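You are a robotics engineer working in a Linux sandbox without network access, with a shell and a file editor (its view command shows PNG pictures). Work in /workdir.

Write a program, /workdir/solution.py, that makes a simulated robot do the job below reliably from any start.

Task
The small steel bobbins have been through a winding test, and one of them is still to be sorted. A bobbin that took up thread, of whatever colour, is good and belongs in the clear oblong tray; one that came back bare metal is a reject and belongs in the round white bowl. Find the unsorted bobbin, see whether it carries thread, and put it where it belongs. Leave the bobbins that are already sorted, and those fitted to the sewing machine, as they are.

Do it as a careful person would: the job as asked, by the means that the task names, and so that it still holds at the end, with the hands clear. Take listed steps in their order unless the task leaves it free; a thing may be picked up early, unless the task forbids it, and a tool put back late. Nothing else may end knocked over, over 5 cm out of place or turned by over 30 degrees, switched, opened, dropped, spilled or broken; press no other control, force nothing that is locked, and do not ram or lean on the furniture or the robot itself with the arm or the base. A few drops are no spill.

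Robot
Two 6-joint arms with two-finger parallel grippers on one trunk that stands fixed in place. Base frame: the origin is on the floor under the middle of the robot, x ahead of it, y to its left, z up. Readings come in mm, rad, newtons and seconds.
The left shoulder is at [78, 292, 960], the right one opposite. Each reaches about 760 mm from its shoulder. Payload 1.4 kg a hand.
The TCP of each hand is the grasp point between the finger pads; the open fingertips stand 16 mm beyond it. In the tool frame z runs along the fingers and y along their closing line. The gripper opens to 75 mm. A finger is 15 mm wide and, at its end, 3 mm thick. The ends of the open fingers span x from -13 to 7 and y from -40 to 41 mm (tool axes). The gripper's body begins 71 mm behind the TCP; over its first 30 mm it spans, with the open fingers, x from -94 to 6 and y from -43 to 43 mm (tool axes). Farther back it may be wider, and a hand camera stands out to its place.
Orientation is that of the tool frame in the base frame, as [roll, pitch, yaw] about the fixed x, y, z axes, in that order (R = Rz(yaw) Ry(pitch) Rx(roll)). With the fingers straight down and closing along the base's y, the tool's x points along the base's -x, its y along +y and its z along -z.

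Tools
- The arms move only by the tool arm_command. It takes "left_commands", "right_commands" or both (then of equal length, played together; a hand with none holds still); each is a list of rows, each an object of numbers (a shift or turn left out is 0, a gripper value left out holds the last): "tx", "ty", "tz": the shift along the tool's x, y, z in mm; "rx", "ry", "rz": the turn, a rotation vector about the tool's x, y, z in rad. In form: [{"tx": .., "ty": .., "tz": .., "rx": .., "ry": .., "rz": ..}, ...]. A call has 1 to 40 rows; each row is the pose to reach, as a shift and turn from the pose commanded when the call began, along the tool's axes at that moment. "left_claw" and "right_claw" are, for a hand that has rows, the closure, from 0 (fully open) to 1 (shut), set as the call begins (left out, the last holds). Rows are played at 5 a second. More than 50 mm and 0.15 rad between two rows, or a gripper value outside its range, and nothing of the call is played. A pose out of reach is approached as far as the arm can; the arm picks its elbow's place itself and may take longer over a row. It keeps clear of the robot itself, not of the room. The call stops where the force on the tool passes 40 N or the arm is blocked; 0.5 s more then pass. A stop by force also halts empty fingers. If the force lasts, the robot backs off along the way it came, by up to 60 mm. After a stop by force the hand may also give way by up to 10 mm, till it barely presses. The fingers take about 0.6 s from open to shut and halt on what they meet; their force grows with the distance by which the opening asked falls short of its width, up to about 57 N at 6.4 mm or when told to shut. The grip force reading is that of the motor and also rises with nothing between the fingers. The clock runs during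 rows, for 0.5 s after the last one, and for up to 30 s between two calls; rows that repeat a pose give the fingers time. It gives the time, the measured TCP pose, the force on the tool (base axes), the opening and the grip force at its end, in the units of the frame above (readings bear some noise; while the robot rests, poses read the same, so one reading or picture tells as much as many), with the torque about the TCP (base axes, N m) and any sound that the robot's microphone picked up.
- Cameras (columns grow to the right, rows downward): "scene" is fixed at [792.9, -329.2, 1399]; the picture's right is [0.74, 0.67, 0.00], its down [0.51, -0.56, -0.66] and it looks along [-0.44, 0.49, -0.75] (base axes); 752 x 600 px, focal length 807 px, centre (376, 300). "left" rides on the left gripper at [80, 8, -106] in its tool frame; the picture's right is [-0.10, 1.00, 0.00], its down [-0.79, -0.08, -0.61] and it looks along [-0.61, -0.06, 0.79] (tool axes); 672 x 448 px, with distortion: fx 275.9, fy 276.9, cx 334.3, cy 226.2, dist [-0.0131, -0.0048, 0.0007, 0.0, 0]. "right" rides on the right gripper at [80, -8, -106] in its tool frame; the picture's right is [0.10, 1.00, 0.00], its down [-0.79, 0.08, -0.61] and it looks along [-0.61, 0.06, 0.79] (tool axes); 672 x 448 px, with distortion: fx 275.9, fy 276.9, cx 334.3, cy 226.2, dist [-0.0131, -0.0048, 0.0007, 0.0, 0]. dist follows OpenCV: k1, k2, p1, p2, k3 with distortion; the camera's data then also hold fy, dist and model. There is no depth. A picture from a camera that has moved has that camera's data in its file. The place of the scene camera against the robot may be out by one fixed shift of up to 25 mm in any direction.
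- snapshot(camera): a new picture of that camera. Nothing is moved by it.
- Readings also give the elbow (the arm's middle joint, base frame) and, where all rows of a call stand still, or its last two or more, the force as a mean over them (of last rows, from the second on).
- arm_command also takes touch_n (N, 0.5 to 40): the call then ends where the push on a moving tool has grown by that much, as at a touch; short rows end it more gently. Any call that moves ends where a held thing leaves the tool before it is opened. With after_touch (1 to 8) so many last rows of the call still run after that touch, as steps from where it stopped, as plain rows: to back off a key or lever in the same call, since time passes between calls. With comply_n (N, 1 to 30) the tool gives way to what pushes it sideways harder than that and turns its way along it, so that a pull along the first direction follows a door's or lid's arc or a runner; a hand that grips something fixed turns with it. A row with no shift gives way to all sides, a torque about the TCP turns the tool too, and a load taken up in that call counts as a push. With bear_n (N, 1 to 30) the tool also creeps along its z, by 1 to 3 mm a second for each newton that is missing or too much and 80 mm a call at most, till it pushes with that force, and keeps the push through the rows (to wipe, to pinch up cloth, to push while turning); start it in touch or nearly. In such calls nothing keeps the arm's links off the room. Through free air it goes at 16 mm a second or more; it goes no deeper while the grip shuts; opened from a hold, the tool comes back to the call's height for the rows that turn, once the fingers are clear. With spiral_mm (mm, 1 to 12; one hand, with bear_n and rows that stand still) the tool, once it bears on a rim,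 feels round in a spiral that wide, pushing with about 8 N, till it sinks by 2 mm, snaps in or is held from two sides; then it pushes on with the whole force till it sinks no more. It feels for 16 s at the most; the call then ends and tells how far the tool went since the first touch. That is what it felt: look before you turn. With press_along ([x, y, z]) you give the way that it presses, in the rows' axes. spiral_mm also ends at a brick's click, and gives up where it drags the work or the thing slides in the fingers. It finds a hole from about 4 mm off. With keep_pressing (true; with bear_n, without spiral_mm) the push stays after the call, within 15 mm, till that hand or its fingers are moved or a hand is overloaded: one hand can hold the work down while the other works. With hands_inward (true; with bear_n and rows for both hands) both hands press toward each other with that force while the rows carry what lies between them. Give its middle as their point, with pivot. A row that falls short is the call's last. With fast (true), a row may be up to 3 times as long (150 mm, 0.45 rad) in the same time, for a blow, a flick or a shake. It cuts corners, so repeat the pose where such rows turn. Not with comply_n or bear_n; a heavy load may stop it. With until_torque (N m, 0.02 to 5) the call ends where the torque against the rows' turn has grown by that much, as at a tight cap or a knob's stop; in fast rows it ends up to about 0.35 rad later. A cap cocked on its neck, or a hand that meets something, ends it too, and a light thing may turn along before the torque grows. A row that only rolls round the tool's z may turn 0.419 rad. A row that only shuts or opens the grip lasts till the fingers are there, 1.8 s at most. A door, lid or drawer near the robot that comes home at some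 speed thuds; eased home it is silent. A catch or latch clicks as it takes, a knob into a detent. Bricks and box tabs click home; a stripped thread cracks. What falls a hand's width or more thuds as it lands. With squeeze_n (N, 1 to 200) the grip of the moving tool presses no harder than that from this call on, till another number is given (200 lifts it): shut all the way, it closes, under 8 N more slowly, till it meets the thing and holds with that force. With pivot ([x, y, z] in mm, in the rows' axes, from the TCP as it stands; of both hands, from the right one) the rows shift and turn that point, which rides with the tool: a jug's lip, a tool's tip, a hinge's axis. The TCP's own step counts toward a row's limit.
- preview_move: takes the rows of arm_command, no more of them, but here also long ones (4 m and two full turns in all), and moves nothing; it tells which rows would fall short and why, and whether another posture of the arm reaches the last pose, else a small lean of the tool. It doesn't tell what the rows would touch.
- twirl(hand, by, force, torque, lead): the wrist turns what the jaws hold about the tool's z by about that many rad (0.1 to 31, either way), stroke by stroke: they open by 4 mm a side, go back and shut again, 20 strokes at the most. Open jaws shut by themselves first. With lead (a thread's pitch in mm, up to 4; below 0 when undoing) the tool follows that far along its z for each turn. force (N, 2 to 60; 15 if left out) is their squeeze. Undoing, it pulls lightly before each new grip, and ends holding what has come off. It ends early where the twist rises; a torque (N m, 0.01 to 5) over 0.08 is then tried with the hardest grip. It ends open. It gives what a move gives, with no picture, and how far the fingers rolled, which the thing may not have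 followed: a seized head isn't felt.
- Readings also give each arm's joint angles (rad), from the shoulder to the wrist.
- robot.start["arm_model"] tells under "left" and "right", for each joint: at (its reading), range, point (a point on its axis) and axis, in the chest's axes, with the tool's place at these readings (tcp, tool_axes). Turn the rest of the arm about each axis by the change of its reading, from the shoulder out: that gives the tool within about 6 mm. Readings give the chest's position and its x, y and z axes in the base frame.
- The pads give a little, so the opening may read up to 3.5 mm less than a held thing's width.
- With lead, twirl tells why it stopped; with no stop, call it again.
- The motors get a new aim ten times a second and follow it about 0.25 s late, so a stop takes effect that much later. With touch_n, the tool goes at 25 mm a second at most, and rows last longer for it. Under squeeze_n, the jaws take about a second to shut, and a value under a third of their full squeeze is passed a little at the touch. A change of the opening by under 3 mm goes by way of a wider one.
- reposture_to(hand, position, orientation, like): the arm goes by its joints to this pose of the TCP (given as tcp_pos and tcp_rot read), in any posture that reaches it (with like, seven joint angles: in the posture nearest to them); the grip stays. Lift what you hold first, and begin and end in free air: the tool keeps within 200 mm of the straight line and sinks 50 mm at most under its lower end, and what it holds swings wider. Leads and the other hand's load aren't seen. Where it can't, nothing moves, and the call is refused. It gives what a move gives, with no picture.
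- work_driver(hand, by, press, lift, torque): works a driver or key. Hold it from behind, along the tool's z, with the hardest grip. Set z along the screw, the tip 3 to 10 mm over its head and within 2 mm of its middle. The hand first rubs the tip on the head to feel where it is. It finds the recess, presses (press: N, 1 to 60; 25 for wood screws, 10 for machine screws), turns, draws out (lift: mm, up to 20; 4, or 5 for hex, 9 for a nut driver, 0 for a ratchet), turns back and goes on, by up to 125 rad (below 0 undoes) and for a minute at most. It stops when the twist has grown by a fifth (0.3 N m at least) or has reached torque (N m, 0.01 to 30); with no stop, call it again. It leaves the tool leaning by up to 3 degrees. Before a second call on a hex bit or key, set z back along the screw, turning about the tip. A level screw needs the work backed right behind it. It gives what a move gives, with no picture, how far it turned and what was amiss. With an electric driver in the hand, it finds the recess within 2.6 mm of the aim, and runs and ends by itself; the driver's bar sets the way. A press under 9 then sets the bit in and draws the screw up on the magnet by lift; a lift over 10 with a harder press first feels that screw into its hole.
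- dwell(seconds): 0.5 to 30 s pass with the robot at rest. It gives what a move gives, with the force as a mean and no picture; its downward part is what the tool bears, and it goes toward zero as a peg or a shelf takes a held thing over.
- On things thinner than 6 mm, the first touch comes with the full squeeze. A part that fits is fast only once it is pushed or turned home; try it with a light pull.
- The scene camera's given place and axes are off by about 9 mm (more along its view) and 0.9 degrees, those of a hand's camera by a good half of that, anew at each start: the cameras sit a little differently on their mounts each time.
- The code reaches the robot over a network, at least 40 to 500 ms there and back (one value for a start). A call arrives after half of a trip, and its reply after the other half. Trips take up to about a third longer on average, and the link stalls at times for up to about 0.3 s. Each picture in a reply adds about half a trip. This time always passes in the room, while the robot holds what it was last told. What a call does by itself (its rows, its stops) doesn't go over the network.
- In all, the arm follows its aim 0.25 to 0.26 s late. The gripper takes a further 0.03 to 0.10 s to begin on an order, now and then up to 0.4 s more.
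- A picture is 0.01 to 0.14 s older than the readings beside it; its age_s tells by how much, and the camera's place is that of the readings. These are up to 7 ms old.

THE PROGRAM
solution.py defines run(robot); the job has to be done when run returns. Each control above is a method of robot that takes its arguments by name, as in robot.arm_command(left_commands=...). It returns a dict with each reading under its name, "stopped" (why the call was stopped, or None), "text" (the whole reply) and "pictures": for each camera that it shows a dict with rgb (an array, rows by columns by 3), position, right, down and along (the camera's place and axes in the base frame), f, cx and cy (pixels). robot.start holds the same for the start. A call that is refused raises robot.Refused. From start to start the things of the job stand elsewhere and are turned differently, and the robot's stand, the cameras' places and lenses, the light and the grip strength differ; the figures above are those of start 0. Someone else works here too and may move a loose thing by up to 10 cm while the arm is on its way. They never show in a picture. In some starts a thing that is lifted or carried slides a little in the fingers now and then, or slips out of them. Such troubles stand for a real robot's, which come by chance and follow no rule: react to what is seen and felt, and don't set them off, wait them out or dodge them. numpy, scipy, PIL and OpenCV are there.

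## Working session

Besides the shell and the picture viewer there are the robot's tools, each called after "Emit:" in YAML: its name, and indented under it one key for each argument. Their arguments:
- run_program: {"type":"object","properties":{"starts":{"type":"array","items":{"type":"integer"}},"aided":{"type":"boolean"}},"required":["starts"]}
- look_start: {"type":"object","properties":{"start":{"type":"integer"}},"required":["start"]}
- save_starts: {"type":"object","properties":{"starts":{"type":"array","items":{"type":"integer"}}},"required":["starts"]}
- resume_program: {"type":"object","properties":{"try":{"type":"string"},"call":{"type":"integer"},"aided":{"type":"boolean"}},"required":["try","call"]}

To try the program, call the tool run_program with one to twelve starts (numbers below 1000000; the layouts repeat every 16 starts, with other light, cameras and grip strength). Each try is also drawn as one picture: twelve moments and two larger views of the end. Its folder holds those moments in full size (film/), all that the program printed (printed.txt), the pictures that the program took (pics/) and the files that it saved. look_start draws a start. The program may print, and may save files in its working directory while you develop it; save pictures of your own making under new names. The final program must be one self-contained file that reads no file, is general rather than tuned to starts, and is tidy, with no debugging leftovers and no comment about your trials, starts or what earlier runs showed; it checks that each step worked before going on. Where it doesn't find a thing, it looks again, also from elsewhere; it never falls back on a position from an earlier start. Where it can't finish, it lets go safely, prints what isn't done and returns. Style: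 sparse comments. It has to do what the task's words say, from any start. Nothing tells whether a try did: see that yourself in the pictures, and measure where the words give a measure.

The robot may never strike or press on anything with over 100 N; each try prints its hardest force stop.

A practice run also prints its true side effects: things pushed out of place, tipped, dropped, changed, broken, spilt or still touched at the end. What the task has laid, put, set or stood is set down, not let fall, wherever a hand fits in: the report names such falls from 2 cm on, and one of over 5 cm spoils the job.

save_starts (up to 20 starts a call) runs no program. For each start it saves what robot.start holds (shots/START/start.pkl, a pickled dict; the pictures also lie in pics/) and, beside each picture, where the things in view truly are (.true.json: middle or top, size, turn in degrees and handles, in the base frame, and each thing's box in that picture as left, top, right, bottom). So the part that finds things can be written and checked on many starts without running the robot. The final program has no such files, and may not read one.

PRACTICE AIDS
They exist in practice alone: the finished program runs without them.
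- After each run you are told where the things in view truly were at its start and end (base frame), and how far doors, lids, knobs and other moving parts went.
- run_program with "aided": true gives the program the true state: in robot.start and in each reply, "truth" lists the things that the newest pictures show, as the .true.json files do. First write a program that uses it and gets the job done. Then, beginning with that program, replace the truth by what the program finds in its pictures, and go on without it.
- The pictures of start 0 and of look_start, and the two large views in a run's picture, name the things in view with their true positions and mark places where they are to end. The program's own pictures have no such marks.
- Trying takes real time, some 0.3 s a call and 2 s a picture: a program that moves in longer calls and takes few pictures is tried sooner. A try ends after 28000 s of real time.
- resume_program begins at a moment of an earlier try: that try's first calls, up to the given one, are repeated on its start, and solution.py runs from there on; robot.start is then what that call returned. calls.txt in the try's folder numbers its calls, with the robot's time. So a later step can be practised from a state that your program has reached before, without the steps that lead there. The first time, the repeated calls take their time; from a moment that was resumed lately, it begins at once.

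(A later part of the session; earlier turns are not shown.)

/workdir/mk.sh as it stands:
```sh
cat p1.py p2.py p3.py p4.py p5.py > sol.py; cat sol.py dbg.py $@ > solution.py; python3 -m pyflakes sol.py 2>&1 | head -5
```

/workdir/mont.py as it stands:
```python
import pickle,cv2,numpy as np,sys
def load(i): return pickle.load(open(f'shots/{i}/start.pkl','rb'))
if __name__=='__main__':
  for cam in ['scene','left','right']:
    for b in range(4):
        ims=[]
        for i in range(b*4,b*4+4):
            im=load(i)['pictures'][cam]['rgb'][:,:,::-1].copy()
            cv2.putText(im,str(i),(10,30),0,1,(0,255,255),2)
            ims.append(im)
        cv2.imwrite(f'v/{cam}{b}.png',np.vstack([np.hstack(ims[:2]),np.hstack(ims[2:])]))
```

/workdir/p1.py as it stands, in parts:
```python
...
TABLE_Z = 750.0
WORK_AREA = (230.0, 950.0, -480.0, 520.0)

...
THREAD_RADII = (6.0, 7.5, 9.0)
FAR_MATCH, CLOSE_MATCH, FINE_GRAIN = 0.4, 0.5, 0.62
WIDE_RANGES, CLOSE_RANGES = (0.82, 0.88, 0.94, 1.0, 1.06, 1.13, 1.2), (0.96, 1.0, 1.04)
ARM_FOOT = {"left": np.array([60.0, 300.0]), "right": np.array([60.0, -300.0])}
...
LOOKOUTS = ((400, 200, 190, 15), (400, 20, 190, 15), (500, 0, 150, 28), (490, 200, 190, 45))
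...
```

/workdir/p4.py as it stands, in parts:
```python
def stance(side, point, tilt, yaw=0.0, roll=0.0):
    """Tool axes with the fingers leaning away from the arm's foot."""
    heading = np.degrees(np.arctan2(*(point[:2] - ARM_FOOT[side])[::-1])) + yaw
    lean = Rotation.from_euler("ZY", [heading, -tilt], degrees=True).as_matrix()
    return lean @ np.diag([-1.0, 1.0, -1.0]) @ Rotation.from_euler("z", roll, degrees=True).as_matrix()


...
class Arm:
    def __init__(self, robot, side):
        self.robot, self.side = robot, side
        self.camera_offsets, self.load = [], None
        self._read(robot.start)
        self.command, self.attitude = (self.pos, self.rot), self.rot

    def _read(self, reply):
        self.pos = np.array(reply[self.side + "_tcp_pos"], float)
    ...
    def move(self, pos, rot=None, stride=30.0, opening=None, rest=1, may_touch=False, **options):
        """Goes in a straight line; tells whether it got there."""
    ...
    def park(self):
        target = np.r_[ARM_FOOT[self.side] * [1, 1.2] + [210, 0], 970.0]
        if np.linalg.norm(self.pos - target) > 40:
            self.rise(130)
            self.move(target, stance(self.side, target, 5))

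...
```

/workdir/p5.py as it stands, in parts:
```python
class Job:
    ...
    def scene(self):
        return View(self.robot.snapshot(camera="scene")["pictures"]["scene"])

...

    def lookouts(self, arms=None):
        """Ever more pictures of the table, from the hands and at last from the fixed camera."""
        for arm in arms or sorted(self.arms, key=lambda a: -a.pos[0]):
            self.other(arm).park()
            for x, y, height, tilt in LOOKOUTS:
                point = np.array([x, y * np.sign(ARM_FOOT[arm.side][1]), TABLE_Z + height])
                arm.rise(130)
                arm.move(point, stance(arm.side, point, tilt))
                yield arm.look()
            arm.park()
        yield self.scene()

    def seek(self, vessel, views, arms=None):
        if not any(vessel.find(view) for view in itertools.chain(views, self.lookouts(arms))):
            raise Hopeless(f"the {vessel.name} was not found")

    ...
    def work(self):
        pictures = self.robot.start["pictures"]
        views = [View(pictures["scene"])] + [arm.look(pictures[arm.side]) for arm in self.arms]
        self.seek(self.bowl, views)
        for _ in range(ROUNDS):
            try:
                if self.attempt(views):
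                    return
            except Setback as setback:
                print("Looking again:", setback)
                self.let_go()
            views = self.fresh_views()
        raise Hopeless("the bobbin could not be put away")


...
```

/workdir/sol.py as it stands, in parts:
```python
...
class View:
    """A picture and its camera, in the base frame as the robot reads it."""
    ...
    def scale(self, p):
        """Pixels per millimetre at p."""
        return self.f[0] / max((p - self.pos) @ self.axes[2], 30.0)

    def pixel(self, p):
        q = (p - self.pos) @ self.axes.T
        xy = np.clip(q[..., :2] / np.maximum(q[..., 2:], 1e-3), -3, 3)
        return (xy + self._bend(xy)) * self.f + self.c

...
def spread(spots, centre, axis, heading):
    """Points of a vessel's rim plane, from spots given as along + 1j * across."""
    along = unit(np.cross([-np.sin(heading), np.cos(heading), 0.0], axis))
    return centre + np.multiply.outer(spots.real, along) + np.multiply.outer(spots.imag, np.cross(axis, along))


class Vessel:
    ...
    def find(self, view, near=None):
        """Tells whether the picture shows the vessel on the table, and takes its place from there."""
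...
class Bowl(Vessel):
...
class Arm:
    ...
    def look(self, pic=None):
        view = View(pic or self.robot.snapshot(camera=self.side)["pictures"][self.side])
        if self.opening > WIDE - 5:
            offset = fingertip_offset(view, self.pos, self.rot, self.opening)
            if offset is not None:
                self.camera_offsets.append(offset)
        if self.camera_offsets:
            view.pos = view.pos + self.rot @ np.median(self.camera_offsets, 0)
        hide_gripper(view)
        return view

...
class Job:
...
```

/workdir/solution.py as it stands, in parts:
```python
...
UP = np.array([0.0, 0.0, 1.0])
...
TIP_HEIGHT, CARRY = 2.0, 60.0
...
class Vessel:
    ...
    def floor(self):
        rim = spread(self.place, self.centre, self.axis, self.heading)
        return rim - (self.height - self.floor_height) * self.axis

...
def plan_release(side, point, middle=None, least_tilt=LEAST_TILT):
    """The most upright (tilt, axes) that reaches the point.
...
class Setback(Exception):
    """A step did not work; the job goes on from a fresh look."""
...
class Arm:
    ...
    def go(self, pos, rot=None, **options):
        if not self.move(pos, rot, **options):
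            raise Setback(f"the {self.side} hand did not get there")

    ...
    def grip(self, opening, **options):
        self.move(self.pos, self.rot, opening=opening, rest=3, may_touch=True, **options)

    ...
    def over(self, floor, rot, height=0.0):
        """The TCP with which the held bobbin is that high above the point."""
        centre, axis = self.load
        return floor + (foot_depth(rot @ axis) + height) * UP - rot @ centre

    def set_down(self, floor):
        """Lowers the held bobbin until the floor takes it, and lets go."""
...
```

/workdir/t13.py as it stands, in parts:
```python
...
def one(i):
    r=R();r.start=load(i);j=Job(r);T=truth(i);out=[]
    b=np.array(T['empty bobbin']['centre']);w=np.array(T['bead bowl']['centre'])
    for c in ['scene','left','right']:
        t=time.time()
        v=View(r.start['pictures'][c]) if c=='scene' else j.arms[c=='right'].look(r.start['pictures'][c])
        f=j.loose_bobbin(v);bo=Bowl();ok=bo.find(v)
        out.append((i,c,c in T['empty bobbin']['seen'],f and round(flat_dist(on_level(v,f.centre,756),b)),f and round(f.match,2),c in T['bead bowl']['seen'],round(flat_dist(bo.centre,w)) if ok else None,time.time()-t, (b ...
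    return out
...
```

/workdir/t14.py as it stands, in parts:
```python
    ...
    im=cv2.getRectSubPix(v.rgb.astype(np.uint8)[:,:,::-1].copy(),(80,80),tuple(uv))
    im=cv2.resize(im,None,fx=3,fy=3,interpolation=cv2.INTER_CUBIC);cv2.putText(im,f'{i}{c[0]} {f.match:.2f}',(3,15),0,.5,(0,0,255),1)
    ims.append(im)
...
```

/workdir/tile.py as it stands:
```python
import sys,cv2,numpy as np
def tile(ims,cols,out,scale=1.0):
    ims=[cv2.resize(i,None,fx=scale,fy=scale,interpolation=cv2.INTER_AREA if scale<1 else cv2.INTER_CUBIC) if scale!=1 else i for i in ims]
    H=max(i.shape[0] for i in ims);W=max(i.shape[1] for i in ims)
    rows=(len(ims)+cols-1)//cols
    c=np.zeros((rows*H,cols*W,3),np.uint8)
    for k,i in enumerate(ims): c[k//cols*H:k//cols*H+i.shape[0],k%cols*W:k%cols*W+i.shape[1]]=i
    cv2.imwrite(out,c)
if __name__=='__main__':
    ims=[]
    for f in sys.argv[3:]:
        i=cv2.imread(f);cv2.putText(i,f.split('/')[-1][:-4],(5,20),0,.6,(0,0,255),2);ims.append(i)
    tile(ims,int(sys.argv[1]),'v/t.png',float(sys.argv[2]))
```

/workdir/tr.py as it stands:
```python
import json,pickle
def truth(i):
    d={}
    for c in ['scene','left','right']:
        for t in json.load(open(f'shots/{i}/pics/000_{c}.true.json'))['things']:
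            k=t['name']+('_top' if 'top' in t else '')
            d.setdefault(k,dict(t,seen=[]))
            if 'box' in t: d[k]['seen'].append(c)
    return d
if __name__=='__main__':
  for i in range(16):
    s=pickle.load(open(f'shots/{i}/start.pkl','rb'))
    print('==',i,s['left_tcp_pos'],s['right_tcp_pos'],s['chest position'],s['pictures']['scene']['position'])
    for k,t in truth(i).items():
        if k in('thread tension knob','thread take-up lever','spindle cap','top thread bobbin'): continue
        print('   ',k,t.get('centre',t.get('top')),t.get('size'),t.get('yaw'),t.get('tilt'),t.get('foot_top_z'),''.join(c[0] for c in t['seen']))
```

View /workdir/v/t.png

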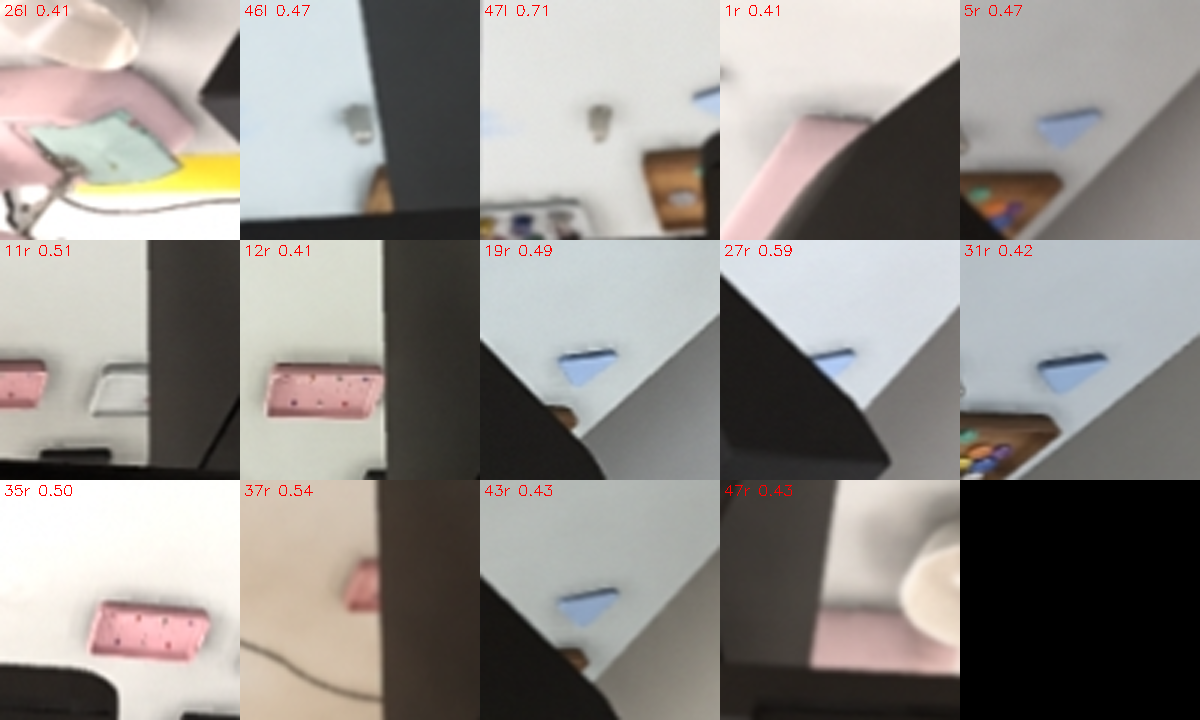

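```bash
cd /workdir && export OMP_NUM_THREADS=1 OPENBLAS_NUM_THREADS=1 && cat > t15.py <<'E'
import cv2,sys,json,time,pickle
exec(open('sol.py').read())
from mont import load
from tr import truth
from tile import tile
class R: pass
ims=[]
for i,c in [(3,'left'),(18,'left'),(40,'left'),(26,'left'),(39,'left'),(39,'scene')]:
    r=R();r.start=load(i);j=Job(r)
    v=j.arms[c=='right'].look(r.start['pictures'][c]) if c!='scene' else View(r.start['pictures'][c])
    b=Bowl();b.find(v)
    uv=v.pixel(spread(b.outline,b.centre,b.axis,0))
    print(i,c,b.centre.round(),b.axis.round(2),1/v.scale(b.centre))
    im=v.rgb.astype(np.uint8)[:,:,::-1].copy()
    for p in uv[::4]: cv2.circle(im,tuple(int(x) for x in p),1,(0,0,255),-1)
    cv2.putText(im,f'{i}{c[0]}',(3,15),0,.5,(0,0,255),1)
    ims.append(im)
tile(ims,3,'v/t.png',0.7)
E
python3 t15.py
```

```text
3 left [533. 509. 782.] [-0.01  0.03  1.  ] 1.3916349083325343
18 left [510. 512. 764.] [ 0.04 -0.04  1.  ] 1.3582159799711109
40 left [471. 517. 808.] [-0.01 -0.02  1.  ] 1.4312464483035476
26 left [618. -94. 765.] [-0.06 -0.04  1.  ] 2.1519955662769292
39 left [598. -44. 759.] [0.04 0.04 1.  ] 1.7594342714426106
39 scene [ 624. -154.  815.] [-0.01  0.05  1.  ] 2.0061439851680753
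```

View /workdir/v/t.png

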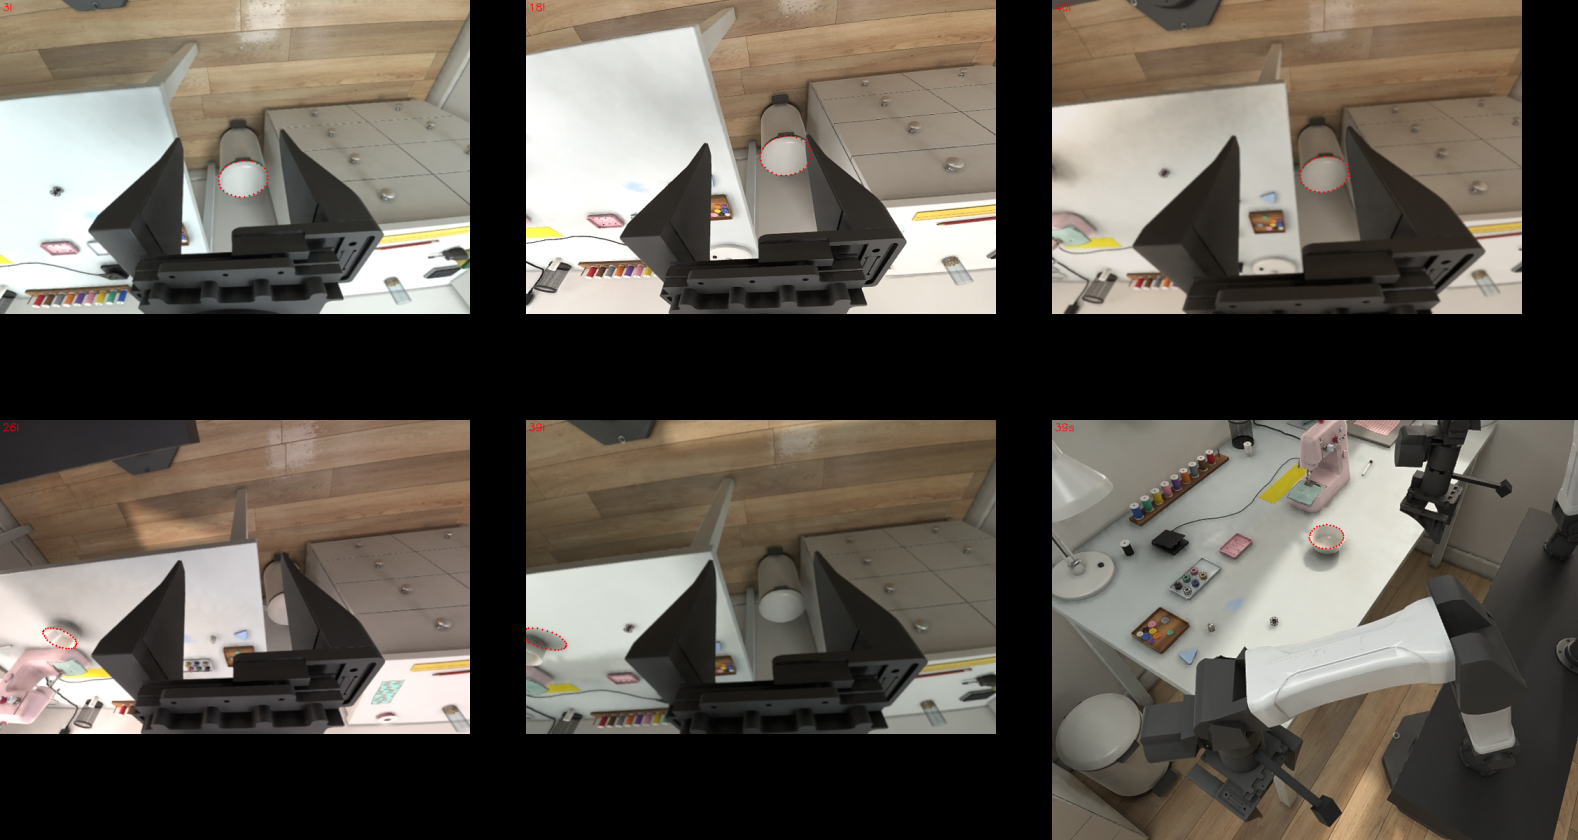

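```bash
cd /workdir && export OMP_NUM_THREADS=1 OPENBLAS_NUM_THREADS=1 && python3 - <<'E'
import re
s=open('p1.py').read()
s=s.replace("WORK_AREA = (230.0, 950.0, -480.0, 520.0)","WORK_AREA = (230.0, 950.0, -480.0, 440.0)")
s=s.replace("FAR_MATCH, CLOSE_MATCH, FINE_GRAIN = 0.4, 0.5, 0.62","FAR_MATCH, CLOSE_MATCH, FINE_GRAIN = 0.45, 0.5, 0.62")
open('p1.py','w').write(s)
s=open('p5.py').read()
old=s[s.index("    def lookouts("):s.index("    def seek(self")]
new='''    def lookouts(self, arms=None):
        """Ever more pictures of the table: from the fixed camera with the arms aside, then from the hands."""
        for arm in self.arms:
            arm.park()
        yield self.scene()
        for arm in arms or self.arms:
            for x, y, height, tilt in LOOKOUTS:
                point = np.array([x, y * np.sign(ARM_FOOT[arm.side][1]), TABLE_Z + height])
                arm.move(point, stance(arm.side, point, tilt))
                yield arm.look()
            arm.park()

'''
s=s.replace(old,new)
s=s.replace('''        pictures = self.robot.start["pictures"]
        views = [View(pictures["scene"])] + [arm.look(pictures[arm.side]) for arm in self.arms]
''','''        views = [View(self.robot.start["pictures"]["scene"])]
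''')
open('p5.py','w').write(s)
s=open('p4.py').read()
s=s.replace('''        self.command, self.attitude = (self.pos, self.rot), self.rot
''','''        self.command, self.attitude = (self.pos, self.rot), self.rot
        self.look(robot.start["pictures"][side])
''')
open('p4.py','w').write(s)
E
sh mk.sh; sed -i "s/for c in \['scene','left','right'\]/for c in ['scene']/" t13.py; timeout 570 python3 t13.py; python3 - <<'E'
import pickle,numpy as np
o=pickle.load(open('/workdir/o13.pkl','rb'))
print(sorted([(x[4],x[0]) for x in o])[:8]); print(sorted([(x[3],x[0]) for x in o])[-8:]); print(sorted([(x[6],x[0]) for x in o])[-8:]);print(sorted([(round(x[7]),x[0]) for x in o])[-8:])
E
```

```text
python3.13: No module named pyflakes
scene bobbin missed [] wrong []
   bowl missed [] wrong [(39, 48, array([ 16., -46.,  24.])), (67, 46, array([ -9., -45., -23.]))] time 3.7 19.3
   matches [0.55, 0.6, 0.61, 0.63, 0.69, 0.7, 0.72, 0.73, 0.73, 0.76, 0.76, 0.76]
[(0.55, 27), (0.6, 49), (0.61, 72), (0.63, 31), (0.69, 73), (0.7, 37), (0.72, 69), (0.73, 8)]
[(37, 33), (37, 68), (38, 19), (40, 5), (40, 48), (40, 50), (56, 39), (57, 8)]
[(35, 5), (39, 47), (41, 52), (41, 65), (42, 7), (44, 70), (46, 67), (48, 39)]
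[(6, 0), (6, 16), (6, 53), (6, 61), (11, 31), (12, 72), (13, 49), (19, 27)]
```

```bash
cd /workdir && cat > mkx.py <<'E'
import sys,os
from mont import load
from tr import truth
tab={}
for a in sys.argv[1:]:
    i,v=a.split(':');i=int(i)
    T=truth(i)
    tab[tuple(round(x) for x in load(i)['left_tcp_pos'][:2])+tuple(round(x) for x in load(i)['pictures']['scene']['position'])]=(v,{k:t.get('centre') for k,t in T.items() if k in('thimble','marking chalk')})
open('x.py','w').write("\nTAB="+repr(tab)+"\n"+open('xbody.py').read())
os.system('sh mk.sh x.py 2>/dev/null >/dev/null')
E
cat > xbody.py <<'E'
_run2 = run
def run(robot):
    global thread_evidence
    key = np.r_[robot.start['left_tcp_pos'][:2], robot.start['pictures']['scene']['position']]
    var, things = TAB[min(TAB, key=lambda k: np.abs(key - k).sum())]
    print("VARIANT", var)
    done = []
    def drop(arm):
        load, arm.load = arm.load, None
        arm.grip(30.0); arm.grip(0.0); arm.load = load
        arm.go(arm.pos)
    if 'wound' in var:
        te = thread_evidence
        thread_evidence = lambda f: abs(te(f))
    if var in ('thimble', 'marking chalk', 'chalk'):
        sb = Job.seek_bobbin
        def fake(s, views):
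            if not done:
                done.append(1); return np.array(things['thimble' if var == 'thimble' else 'marking chalk'], float), UP
            return sb(s, views)
        Job.seek_bobbin = fake
    if var == 'noscene':
        sc = View.__init__
        def blind(s, pic):
            sc(s, pic)
            if s.rgb.shape[1] != 672: s.free[:] = 0
        View.__init__ = blind
    if var in ('slip', 'rims', 'slipbowl', 'sliprim'):
        dl = Job.deliver
        def fake(s, arm):
            if not done:
                done.append(1)
                if var == 'slip':
                    arm.go(np.r_[0.6 * arm.pos[:2] + 0.4 * s.bowl.centre[:2], arm.pos[2]]); drop(arm)
                if var in ('slipbowl', 'sliprim'):
                    fl = s.bowl.floor(); rot = plan_release(arm.side, fl)[1]
                    arm.go(arm.over(np.r_[fl[:2], s.origin[2]], rot, CARRY), rot); s.bowl.find(arm.look(), s.bowl.centre)
                    fl = s.bowl.floor() + [0, 30 if var == 'slipbowl' else 52, 0]
                    arm.go(arm.over(np.r_[fl[:2], s.origin[2]], rot, CARRY), rot); drop(arm)
                if var == 'rims':
                    spot = np.array([400, 0.6 * s.origin[1] + 40, s.origin[2]])
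                    rot = stance(arm.side, spot, arm.tilt() - 72)
                    arm.go(arm.over(spot, rot, 70), rot)
                    arm.set_down(spot)
                    raise Setback("put on its rims")
            return dl(s, arm)
        Job.deliver = fake
    _run2(robot)
E
python3 mkx.py 2:wound 4:wound 6:thimble 1:slip 16:slipbowl 9:rims; tail -c 300 solution.py
```

```text
rigin[2]])
                    rot = stance(arm.side, spot, arm.tilt() - 72)
                    arm.go(arm.over(spot, rot, 70), rot)
                    arm.set_down(spot)
                    raise Setback("put on its rims")
            return dl(s, arm)
        Job.deliver = fake
    _run2(robot)
```

Emit:
run_program:
  starts: [2,4,6,1,16,9]
  aided: true

```text
start 2: the program ran to its end; ended at 1300 s after 264 calls; force stops 0; side effects: none; picture: runs/014_start2/film.png
truly, at the start (base frame, mm): empty bobbin middle [429.0, -9.0, 756.0], turned -170.0 degrees; bead bowl top [479.0, -158.0, 754.0], turned -126.0 degrees; bead bowl middle [479.0, -158.0, 771.0], turned -126.0 degrees; thread tension knob middle [616.0, -350.0, 924.0], turned to 135.0 degrees (shut 0.0, open 270.0); spindle cap middle [617.0, -399.0, 925.0], turned -90.0 degrees; top thread bobbin middle [625.0, -399.0, 924.0], turned -90.0 degrees; dotted fabric piece middle [661.0, -286.0, 802.0]; floral fabric piece middle [662.0, -285.0, 800.0]; thimble middle [600.0, 240.0, 760.0], turned -90.0 degrees; sewing light button middle [634.0, -442.0, 930.0], slid to -0.0 (shut 0.0, open 2.0)
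truly, at the end (base frame, mm): empty bobbin middle [752.0, 83.0, 760.0], turned -97.0 degrees; bead bowl top [479.0, -158.0, 754.0], turned -126.0 degrees; thread tension knob middle [616.0, -350.0, 924.0], turned to 135.0 degrees (shut 0.0, open 270.0); spindle cap middle [617.0, -399.0, 925.0], turned -90.0 degrees; bead bowl middle [479.0, -158.0, 771.0], turned -126.0 degrees; top thread bobbin middle [625.0, -399.0, 924.0], turned -90.0 degrees; speed switch middle [628.0, -451.0, 905.0], slid to 0.0 (shut 0.0, open 10.0); start and stop button middle [621.0, -450.0, 854.0], slid to -0.0 (shut 0.0, open 2.0); bobbin cover middle [634.0, -320.0, 802.0], slid to 0.0 (shut 0.0, open 34.0); bobbin winder spindle middle [672.0, -432.0, 974.0], turned to -0.0 degrees (shut 0.0, open 360.0); thimble middle [600.0, 240.0, 760.0], turned -90.0 degrees; sewing machine middle [664.0, -371.0, 879.0], turned -90.0 degrees; needle bar middle [670.0, -321.0, 854.0], slid to 0.1 (shut 0.0, open 15.0); dotted fabric piece middle [661.0, -286.0, 802.0]; presser foot middle [675.0, -321.0, 820.0], slid to 0.5 (shut 0.0, open 7.0); floral fabric piece middle [662.0, -285.0, 800.0]
truly, parts that move: thread tension knob turns from 0 (shut) to 270 (open) degrees: 135 at the start, 135 to 135 on the way, 135 at the end; sewing light button slides from 0 (shut) to 2 (open) mm: -0 at the start, -0 to -0 on the way, -0 at the end; start and stop button slides from 0 (shut) to 2 (open) mm: -0 at the start, -0 to -0 on the way, -0 at the end; speed switch slides from 0 (shut) to 10 (open) mm: 0 at the start, 0 to 0 on the way, 0 at the end; bobbin cover slides from 0 (shut) to 34 (open) mm: 0 at the start, 0 to 0 on the way, 0 at the end; thread take-up lever turns from 0 (shut) to 60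 (open) degrees: 0 at the start, 0 to 0 on the way, 0 at the end; needle bar slides from 0 (shut) to 15 (open) mm: 0.1 at the start, 0.1 to 0.1 on the way, 0.1 at the end; presser foot slides from 0 (shut) to 7 (open) mm: 0.5 at the start, 0.5 to 0.5 on the way, 0.5 at the end
VARIANT wound
Looking again: no bobbin under the hand | Looking again: no bobbin under the hand | Looking again: no bobbin under the hand | Looking again: no hand gets at the bobbin | Looking again: no bobbin under the hand | Looking again: no hand gets at the bobbin | Looking again: no hand gets at the bobbin | Looking again: no hand gets at the bobbin | Not done: the bobbin could not be put away

start 4: the program ran to its end; ended at 217 s after 66 calls; force stops 0; side effects: none; picture: runs/014_start4/film.png
truly, at the start (base frame, mm): empty bobbin middle [340.0, 29.0, 756.0], turned -100.0 degrees; bead bowl top [534.0, -110.0, 754.0], turned 172.0 degrees; bead bowl middle [534.0, -110.0, 771.0], turned 172.0 degrees; thread tension knob middle [616.0, -300.0, 924.0], turned to 135.0 degrees (shut 0.0, open 270.0); spindle cap middle [617.0, -349.0, 925.0], turned -90.0 degrees; top thread bobbin middle [625.0, -349.0, 924.0], turned -90.0 degrees; bobbin cover middle [634.0, -270.0, 802.0], slid to 0.0 (shut 0.0, open 34.0); dotted fabric piece middle [661.0, -236.0, 802.0]; sewing light button middle [635.0, -392.0, 930.0], slid to -0.0 (shut 0.0, open 2.0); floral fabric piece middle [662.0, -235.0, 800.0]; start and stop button middle [621.0, -400.0, 854.0], slid to -0.0 (shut 0.0, open 2.0); bobbin winder spindle middle [672.0, -382.0, 974.0], turned to -0.0 degrees (shut 0.0, open 360.0); sewing machine middle [664.0, -321.0, 879.0], turned -90.0 degrees
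truly, at the end (base frame, mm): empty bobbin middle [750.0, 137.0, 760.0], turned -31.0 degrees; bead bowl top [534.0, -110.0, 754.0], turned 172.0 degrees; start and stop button middle [621.0, -400.0, 854.0], slid to -0.0 (shut 0.0, open 2.0); bobbin cover middle [634.0, -270.0, 802.0], slid to 0.0 (shut 0.0, open 34.0); bead bowl middle [534.0, -110.0, 771.0], turned 172.0 degrees; sewing machine middle [664.0, -321.0, 879.0], turned -90.0 degrees; lint brush middle [591.0, -516.0, 754.0], turned -82.0 degrees; dotted fabric piece middle [661.0, -236.0, 802.0]; floral fabric piece middle [662.0, -235.0, 800.0]
truly, parts that move: thread tension knob turns from 0 (shut) to 270 (open) degrees: 135 at the start, 135 to 135 on the way, 135 at the end; bobbin cover slides from 0 (shut) to 34 (open) mm: 0 at the start, 0 to 0 on the way, 0 at the end; sewing light button slides from 0 (shut) to 2 (open) mm: -0 at the start, -0 to -0 on the way, -0 at the end; start and stop button slides from 0 (shut) to 2 (open) mm: -0 at the start, -0 to -0 on the way, -0 at the end; bobbin winder spindle turns from 0 (shut) to 360 (open) degrees: -0 at the start, -0 to -0 on the way, -0 at the end; needle bar slides from 0 (shut) to 15 (open) mm: 0.1 at the start, 0.1 to 0.1 on the way, 0.1 at the end; presser foot slides from 0 (shut) to 7 (open) mm: 0.5 at the start, 0.5 to 0.5 on the way, 0.5 at the end; presser foot lever turns from 0 (shut) to 75 (open) degrees: -0 at the start, -0 to -0 on the way, -0 at the end
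VARIANT wound
Looking again: the bobbin is no longer where it was | Done: the bobbin is in the tray.

start 6: the program ran to its end; ended at 84 s after 32 calls; force stops 0; side effects: none; picture: runs/014_start6/film.png
truly, at the start (base frame, mm): empty bobbin middle [352.0, 151.0, 756.0], turned 149.0 degrees; bead bowl top [428.0, -192.0, 754.0], turned -52.0 degrees; bead bowl middle [428.0, -192.0, 771.0], turned -52.0 degrees; marking chalk middle [598.0, 381.0, 753.0], turned -70.0 degrees; thimble middle [600.0, 290.0, 760.0], turned -90.0 degrees; bobbin cover middle [634.0, -270.0, 802.0], slid to 0.0 (shut 0.0, open 34.0); green sewing button middle [676.0, 354.0, 755.0], turned -32.0 degrees; purple sewing button middle [696.0, 395.0, 755.0], turned -66.0 degrees; needle bar middle [670.0, -271.0, 854.0], slid to 0.1 (shut 0.0, open 15.0); orange sewing button middle [696.0, 378.0, 755.0], turned -6.0 degrees; dotted fabric piece middle [661.0, -236.0, 802.0]; floral fabric piece middle [662.0, -235.0, 800.0]; button tray middle [700.0, 360.0, 757.0], turned -90.0 degrees; blue sewing button middle [716.0, 393.0, 755.0], turned -43.0 degrees; presser foot middle [675.0, -271.0, 820.0], slid to 0.5 (shut 0.0, open 7.0); bobbin winder spindle middle [672.0, -382.0, 974.0], turned to -0.0 degrees (shut 0.0, open 360.0)
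truly, at the end (base frame, mm): empty bobbin middle [427.0, -188.0, 760.0], turned 107.0 degrees; bead bowl top [428.0, -189.0, 754.0], turned -51.0 degrees; bead bowl middle [428.0, -189.0, 771.0], turned -51.0 degrees; spindle cap middle [617.0, -349.0, 925.0], turned -90.0 degrees; top thread bobbin middle [625.0, -349.0, 924.0], turned -90.0 degrees; start and stop button middle [621.0, -400.0, 854.0], slid to -0.0 (shut 0.0, open 2.0); marking chalk middle [598.0, 381.0, 753.0], turned -70.0 degrees; thimble middle [600.0, 290.0, 760.0], turned -90.0 degrees; handwheel middle [666.0, -443.0, 908.0], turned to -0.0 degrees (shut 0.0, open 360.0); sewing machine middle [664.0, -321.0, 879.0], turned -90.0 degrees; lint brush middle [591.0, -516.0, 754.0], turned -82.0 degrees
truly, parts that move: bobbin cover slides from 0 (shut) to 34 (open) mm: 0 at the start, 0 to 0 on the way, 0 at the end; needle bar slides from 0 (shut) to 15 (open) mm: 0.1 at the start, 0.1 to 0.1 on the way, 0.1 at the end; presser foot slides from 0 (shut) to 7 (open) mm: 0.5 at the start, 0.5 to 0.5 on the way, 0.5 at the end; bobbin winder spindle turns from 0 (shut) to 360 (open) degrees: -0 at the start, -0 to -0 on the way, -0 at the end; thread tension knob turns from 0 (shut) to 270 (open) degrees: 135 at the start, 135 to 135 on the way, 135 at the end; start and stop button slides from 0 (shut) to 2 (open) mm: -0 at the start, -0 to -0 on the way, -0 at the end; speed switch slides from 0 (shut) to 10 (open) mm: 0 at the start, 0 to 0 on the way, 0 at the end; sewing light button slides from 0 (shut) to 2 (open) mm: -0 at the start, -0 to -0 on the way, -0 at the end
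VARIANT thimble
Looking again: no bobbin under the hand | Done: the bobbin is in the bowl.

start 1: the program ran to its end; ended at 370 s after 129 calls; force stops 0; side effects: none; picture: runs/014_start1/film.png
truly, at the start (base frame, mm): empty bobbin middle [536.0, 70.0, 756.0], turned 95.0 degrees; bead bowl top [591.0, -23.0, 754.0], turned 16.0 degrees; bead bowl middle [591.0, -23.0, 771.0], turned 16.0 degrees; thread tension knob middle [666.0, -300.0, 924.0], turned to 135.0 degrees (shut 0.0, open 270.0); spindle cap middle [667.0, -349.0, 925.0], turned -90.0 degrees; top thread bobbin middle [675.0, -349.0, 924.0], turned -90.0 degrees; bobbin cover middle [684.0, -270.0, 802.0], slid to 0.0 (shut 0.0, open 34.0); dotted fabric piece middle [711.0, -236.0, 802.0]; floral fabric piece middle [712.0, -235.0, 800.0]
truly, at the end (base frame, mm): empty bobbin middle [565.0, 43.0, 756.0], turned 95.0 degrees; bead bowl top [591.0, -23.0, 754.0], turned 16.0 degrees; spindle cap middle [667.0, -349.0, 925.0], turned -90.0 degrees; thread tension knob middle [666.0, -300.0, 924.0], turned to 135.0 degrees (shut 0.0, open 270.0); top thread bobbin middle [675.0, -349.0, 924.0], turned -90.0 degrees; start and stop button middle [671.0, -400.0, 854.0], slid to -0.0 (shut 0.0, open 2.0)
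truly, parts that move: thread tension knob turns from 0 (shut) to 270 (open) degrees: 135 at the start, 135 to 135 on the way, 135 at the end; bobbin cover slides from 0 (shut) to 34 (open) mm: 0 at the start, 0 to 0 on the way, 0 at the end; speed switch slides from 0 (shut) to 10 (open) mm: 0 at the start, 0 to 0 on the way, 0 at the end; sewing light button slides from 0 (shut) to 2 (open) mm: -0 at the start, -0 to -0 on the way, -0 at the end; start and stop button slides from 0 (shut) to 2 (open) mm: -0 at the start, -0 to -0 on the way, -0 at the end; presser foot slides from 0 (shut) to 7 (open) mm: 0.5 at the start, 0.5 to 0.5 on the way, 0.5 at the end; needle bar slides from 0 (shut) to 15 (open) mm: 0.1 at the start, 0.1 to 0.1 on the way, 0.1 at the end; presser foot lever turns from 0 (shut) to 75 (open) degrees: -0 at the start, -0 to -0 on the way, -0 at the end
VARIANT slip
Looking again: the bobbin slipped out | Looking again: the bobbin is no longer where it was | Looking again: the bobbin is no longer where it was | Looking again: the bobbin is no longer where it was | Looking again: the bobbin is no longer where it was | Looking again: the bobbin is no longer where it was | Looking again: the bobbin is no longer where it was | Looking again: the bobbin is no longer where it was | Looking again: the bobbin is no longer where it was | Looking again: the bobbin is no longer where it was | Looking again: the bobbin is no longer where it was | Looking again: the bobbin is no longer where it was | Not done: the bobbin could not be put away

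start 16: the program ran to its end; ended at 145 s after 66 calls; force stops 0; side effects: none; picture: runs/014_start16/film.png
truly, at the start (base frame, mm): empty bobbin middle [428.0, 101.0, 756.0], turned -45.0 degrees; bead bowl top [576.0, -81.0, 754.0], turned 51.0 degrees; bead bowl middle [576.0, -81.0, 771.0], turned 51.0 degrees; thread tension knob middle [666.0, -300.0, 924.0], turned to 135.0 degrees (shut 0.0, open 270.0); thread take-up lever middle [688.0, -283.0, 942.0], turned to 0.0 degrees (shut 0.0, open 60.0); spindle cap middle [667.0, -349.0, 925.0], turned -90.0 degrees; top thread bobbin middle [675.0, -349.0, 924.0], turned -90.0 degrees; bobbin cover middle [684.0, -270.0, 802.0], slid to 0.0 (shut 0.0, open 34.0); thimble middle [650.0, 290.0, 760.0], turned -90.0 degrees; dotted fabric piece middle [711.0, -236.0, 802.0]; needle bar middle [720.0, -271.0, 854.0], slid to 0.1 (shut 0.0, open 15.0); floral fabric piece middle [712.0, -235.0, 800.0]; sewing light button middle [685.0, -392.0, 930.0], slid to -0.0 (shut 0.0, open 2.0); speed switch middle [678.0, -401.0, 905.0], slid to 0.0 (shut 0.0, open 10.0); presser foot middle [725.0, -271.0, 820.0], slid to 0.5 (shut 0.0, open 7.0); start and stop button middle [671.0, -400.0, 854.0], slid to -0.0 (shut 0.0, open 2.0)
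truly, at the end (base frame, mm): empty bobbin middle [579.0, -81.0, 760.0], turned -73.0 degrees; bead bowl top [576.0, -81.0, 754.0], turned 51.0 degrees; thread tension knob middle [666.0, -300.0, 924.0], turned to 135.0 degrees (shut 0.0, open 270.0); start and stop button middle [671.0, -400.0, 854.0], slid to -0.0 (shut 0.0, open 2.0); thread take-up lever middle [688.0, -283.0, 942.0], turned to 0.0 degrees (shut 0.0, open 60.0); marking chalk middle [648.0, 381.0, 753.0], turned -70.0 degrees; thimble middle [650.0, 290.0, 760.0], turned -90.0 degrees
truly, parts that move: thread tension knob turns from 0 (shut) to 270 (open) degrees: 135 at the start, 135 to 135 on the way, 135 at the end; thread take-up lever turns from 0 (shut) to 60 (open) degrees: 0 at the start, 0 to 0 on the way, 0 at the end; bobbin cover slides from 0 (shut) to 34 (open) mm: 0 at the start, 0 to 0 on the way, 0 at the end; needle bar slides from 0 (shut) to 15 (open) mm: 0.1 at the start, 0.1 to 0.1 on the way, 0.1 at the end; sewing light button slides from 0 (shut) to 2 (open) mm: -0 at the start, -0 to -0 on the way, -0 at the end; speed switch slides from 0 (shut) to 10 (open) mm: 0 at the start, 0 to 0 on the way, 0 at the end; presser foot slides from 0 (shut) to 7 (open) mm: 0.5 at the start, 0.5 to 0.5 on the way, 0.5 at the end; start and stop button slides from 0 (shut) to 2 (open) mm: -0 at the start, -0 to -0 on the way, -0 at the end
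VARIANT slipbowl
Looking again: the right hand did not get there | Looking again: the fingers do not come round the bobbin | Done: the bobbin is in the bowl.

start 9: the program ran to its end; ended at 120 s after 54 calls; force stops 0; side effects: none; picture: runs/014_start9/film.png
truly, at the start (base frame, mm): empty bobbin middle [495.0, 60.0, 756.0], turned -64.0 degrees; bead bowl top [428.0, -225.0, 754.0], turned 132.0 degrees; bead bowl middle [428.0, -225.0, 771.0], turned 132.0 degrees; bobbin cover middle [684.0, -320.0, 802.0], slid to 0.0 (shut 0.0, open 34.0); needle bar middle [720.0, -321.0, 854.0], slid to 0.1 (shut 0.0, open 15.0); dotted fabric piece middle [711.0, -286.0, 802.0]; floral fabric piece middle [712.0, -285.0, 800.0]; sewing machine middle [714.0, -371.0, 879.0], turned -90.0 degrees; presser foot middle [725.0, -321.0, 820.0], slid to 0.5 (shut 0.0, open 7.0); bobbin winder spindle middle [722.0, -432.0, 974.0], turned to -0.0 degrees (shut 0.0, open 360.0); presser foot lever middle [758.0, -323.0, 859.0], turned to -0.0 degrees (shut 0.0, open 75.0); handwheel middle [716.0, -493.0, 908.0], turned to -0.0 degrees (shut 0.0, open 360.0); lint brush middle [641.0, -566.0, 754.0], turned -82.0 degrees
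truly, at the end (base frame, mm): empty bobbin middle [429.0, -223.0, 760.0], turned -91.0 degrees; bead bowl top [428.0, -225.0, 754.0], turned 132.0 degrees; bead bowl middle [428.0, -225.0, 771.0], turned 132.0 degrees; start and stop button middle [671.0, -450.0, 854.0], slid to -0.0 (shut 0.0, open 2.0); marking chalk middle [648.0, 331.0, 753.0], turned -70.0 degrees
truly, parts that move: bobbin cover slides from 0 (shut) to 34 (open) mm: 0 at the start, 0 to 0 on the way, 0 at the end; needle bar slides from 0 (shut) to 15 (open) mm: 0.1 at the start, 0.1 to 0.1 on the way, 0.1 at the end; presser foot slides from 0 (shut) to 7 (open) mm: 0.5 at the start, 0.5 to 0.5 on the way, 0.5 at the end; bobbin winder spindle turns from 0 (shut) to 360 (open) degrees: -0 at the start, -0 to -0 on the way, -0 at the end; presser foot lever turns from 0 (shut) to 75 (open) degrees: -0 at the start, -0 to -0 on the way, -0 at the end; handwheel turns from 0 (shut) to 360 (open) degrees: -0 at the start, -0 to -0 on the way, -0 at the end; thread tension knob turns from 0 (shut) to 270 (open) degrees: 135 at the start, 135 to 135 on the way, 135 at the end; start and stop button slides from 0 (shut) to 2 (open) mm: -0 at the start, -0 to -0 on the way, -0 at the end
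VARIANT rims
Looking again: the right hand did not get there | Done: the bobbin is in the bowl.
```

```bash
cd /workdir && sed -n 18,75p runs/014_start1/full.txt; ls runs/014_start1/pics | head -40
```

```text
   evidence -1.08
   evidence -0.97
> grasp
  #10 l t39.4 pos[530.4, 80.7, 757.6] F[0.1, -0.9, 1.9] o41.8   err [-0.5 -0.1 -0.8] tilt 35
  #11 snap left
   fit track [538.7  77.3 744.1] [ 0.083 -0.033  0.996] 0.75 3.45
  #12 l t42.6 pos[529.4, 79.5, 757.1] F[-0.9, 1.1, 1.6] o19.2   err [-1.  -1.2 -0.5] tilt 35
  #13 l t45.0 pos[531.6, 80.4, 815.3] F[-0.4, -0.1, -2.3] o19.2   err [ 1.  -0.8 -2.3] tilt 35
  #14 l t46.6 pos[554.6, 43.0, 816.7] F[-4.8, 2.8, 0.9] o19.2   err [-0.9  2.   1.4] tilt 35
  #15 l t48.4 pos[555.1, 43.8, 817.5] F[-0.9, 1.8, -0.1] o30.3   err [0.5 0.8 0.8] tilt 35
  #16 l t50.6 pos[555.3, 41.9, 817.9] F[1.9, -1.2, -0.7] o0.0   err [ 0.2 -1.9  0.4] tilt 35
  #17 l t52.0 pos[555.5, 42.5, 818.2] F[-8.0, 5.2, 0.9] o0.0   err [0.2 0.6 0.3] tilt 35
Looking again: the bobbin slipped out
> let_go
  #18 l t53.8 pos[556.0, 42.5, 819.0] F[-0.1, 0.8, -0.7] o26.8   err [0.5 0.  0.8] tilt 35
  #19 l t55.8 pos[559.2, 42.4, 868.1] F[0.0, -0.2, -1.6] o26.8   err [ 3.2 -0.1 -1.9] tilt 35
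  #20 snap left
   find bowl -
   fit loose_bobbin [563.3  52.4 744.1] [ 0.08  -0.032  0.996] 0.82 3.45
  #21 l t61.2 pos[548.6, 61.4, 868.4] F[-1.6, 0.6, -0.6] o74.9   err [-2.8  0.  -1.6] tilt 36
  #22 snap left
   find bowl [590.4 -19.8 774.8] [ 0.08 -0.01] [587.6 -19.5 737.9]
   fit loose_bobbin [562.4  50.1 743.5] [ 0.076 -0.016  0.997] 0.8 3.45
   find bowl [590.4 -19.6 774.8] [ 0.08 -0.01] [587.6 -19.4 737.9]
  #23 l t79.3 pos[560.3, 55.7, 816.1] F[-4.7, 1.6, 0.7] o74.9   err [ 0.1 -0.7  4.2] tilt 36
  #24 snap left
   fit track [564.5  50.2 736.9] [0.064 0.019 0.998] 0.73 3.45
  #25 l t82.3 pos[559.8, 54.7, 816.6] F[4.8, -1.7, -1.4] o54.2   err [-0.5 -1.   0.5] tilt 36
  #26 l t84.3 pos[562.0, 57.6, 771.5] F[-3.5, 0.8, 1.9] o42.0   err [-0.3  1.2  1.2] tilt 36
  #27 snap left
   fit track [567.3  50.6 737.2] [0.059 0.029 0.998] 0.7 3.45
> grasp
  #28 l t87.2 pos[566.8, 55.3, 761.1] F[-5.4, 2.5, 4.4] o42.0   err [ 1.8 -1.5 10.5] tilt 36
  #29 snap left
Looking again: the bobbin is no longer where it was
> let_go
  #30 l t90.8 pos[570.3, 55.7, 873.4] F[-7.4, 1.7, -1.1] o42.0   err [3.5 0.4 3.4] tilt 36
  #31 snap left
   find bowl [587.9 -17.4 781. ] [ 0.08 -0.01] [584.8 -17.1 744.1]
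   fit loose_bobbin [561.8  49.4 748.2] [ 0.071 -0.014  0.997] 0.8 3.45
  #32 l t96.0 pos[555.1, 61.7, 864.0] F[3.6, -1.6, -1.1] o75.0   err [-3.4  0.2 -6. ] tilt 36
  #33 snap left
   find bowl [589.7 -18.5 778.8] [ 0.1 -0. ] [586.2 -18.5 741.9]
   fit loose_bobbin [561.9  50.5 747.6] [ 0.072 -0.024  0.997] 0.79 3.45
   find bowl [589.7 -18.5 778.8] [ 0.1 -0. ] [586.2 -18.5 741.9]
  #34 l t113.8 pos[559.6, 57.6, 815.1] F[-6.3, 2.4, 2.1] o75.0   err [-0.1  0.7 -0.9] tilt 36
  #35 snap left
   fit track [562.8  48.4 738. ] [0.061 0.024 0.998] 0.75 3.45
  #36 l t117.5 pos[559.0, 57.8, 813.6] F[7.1, -0.7, -0.9] o42.0   err [-0.6  0.2 -1.5] tilt 36
  #37 l t119.3 pos[562.1, 55.4, 773.3] F[0.8, -0.1, 1.8] o42.0   err [1.3 0.7 1.9] tilt 36
  #38 snap left
Looking again: the bobbin is no longer where it was
> let_go
  #39 l t122.7 pos[563.5, 55.4, 866.2] F[0.1, -1.0, -2.4] o42.0   err [ 1.4  0.  -3.8] tilt 36
  #40 snap left
   find bowl [587.6 -19.5 781. ] [ 0.08 -0.01] [584.6 -19.  744.1]
   fit loose_bobbin [561.4  48.3 748.6] [ 0.075 -0.025  0.997] 0.74 3.45
  #41 l t131.3 pos[557.4, 59.8, 870.3] F[5.9, -1.7, 0.5] o74.9   err [-0.4 -0.7  0.3] tilt 36
000_left.json
000_left.png
000_right.json
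000_right.png
000_scene.json
000_scene.png
004_left.json
004_left.png
007_left.json
007_left.png
012_left.json
012_left.png
014_left.json
014_left.png
026_left.json
026_left.png
029_left.json
029_left.png
032_left.json
032_left.png
035_left.json
035_left.png
038_left.json
038_left.png
041_left.json
041_left.png
044_left.json
044_left.png
047_left.json
047_left.png
050_left.json
050_left.png
053_left.json
053_left.png
056_left.json
056_left.png
059_left.json
059_left.png
062_left.json
062_left.png
```

```bash
cd /workdir && P=runs/014_start1/pics; python3 tile.py 3 0.9 $P/029_left.png $P/032_left.png $P/035_left.png $P/038_left.png $P/047_left.png $P/050_left.png; cat $P/035_left.json | head -c 900; cat runs/014_start1/calls.txt | sed -n 22,40p | cut -c1-120
```

```text
{"position": [529.3, 180.5, 812.9], "right": [0.9684, 0.2417, 0.0612], "down": [0.0131, -0.2943, 0.9556], "along": [0.2489, -0.9246, -0.2882], "f": 275.9, "cx": 334.3, "cy": 226.2, "fy": 276.9, "dist": [-0.0131, -0.0048, 0.0007, 0.0, 0], "model": "radial", "age_s": 0.077}22 61.5 s snapshot
23 79.3 s arm_command
24 79.6 s snapshot
25 82.3 s arm_command
26 84.3 s arm_command
27 84.6 s snapshot
28 87.2 s arm_command
29 87.4 s snapshot
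30 90.8 s arm_command
31 91.0 s snapshot
32 96.0 s arm_command
33 96.3 s snapshot
34 113.8 s arm_command
35 114.0 s snapshot
36 117.5 s arm_command
37 119.3 s arm_command
38 119.6 s snapshot
39 122.7 s arm_command
40 123.0 s snapshot
```

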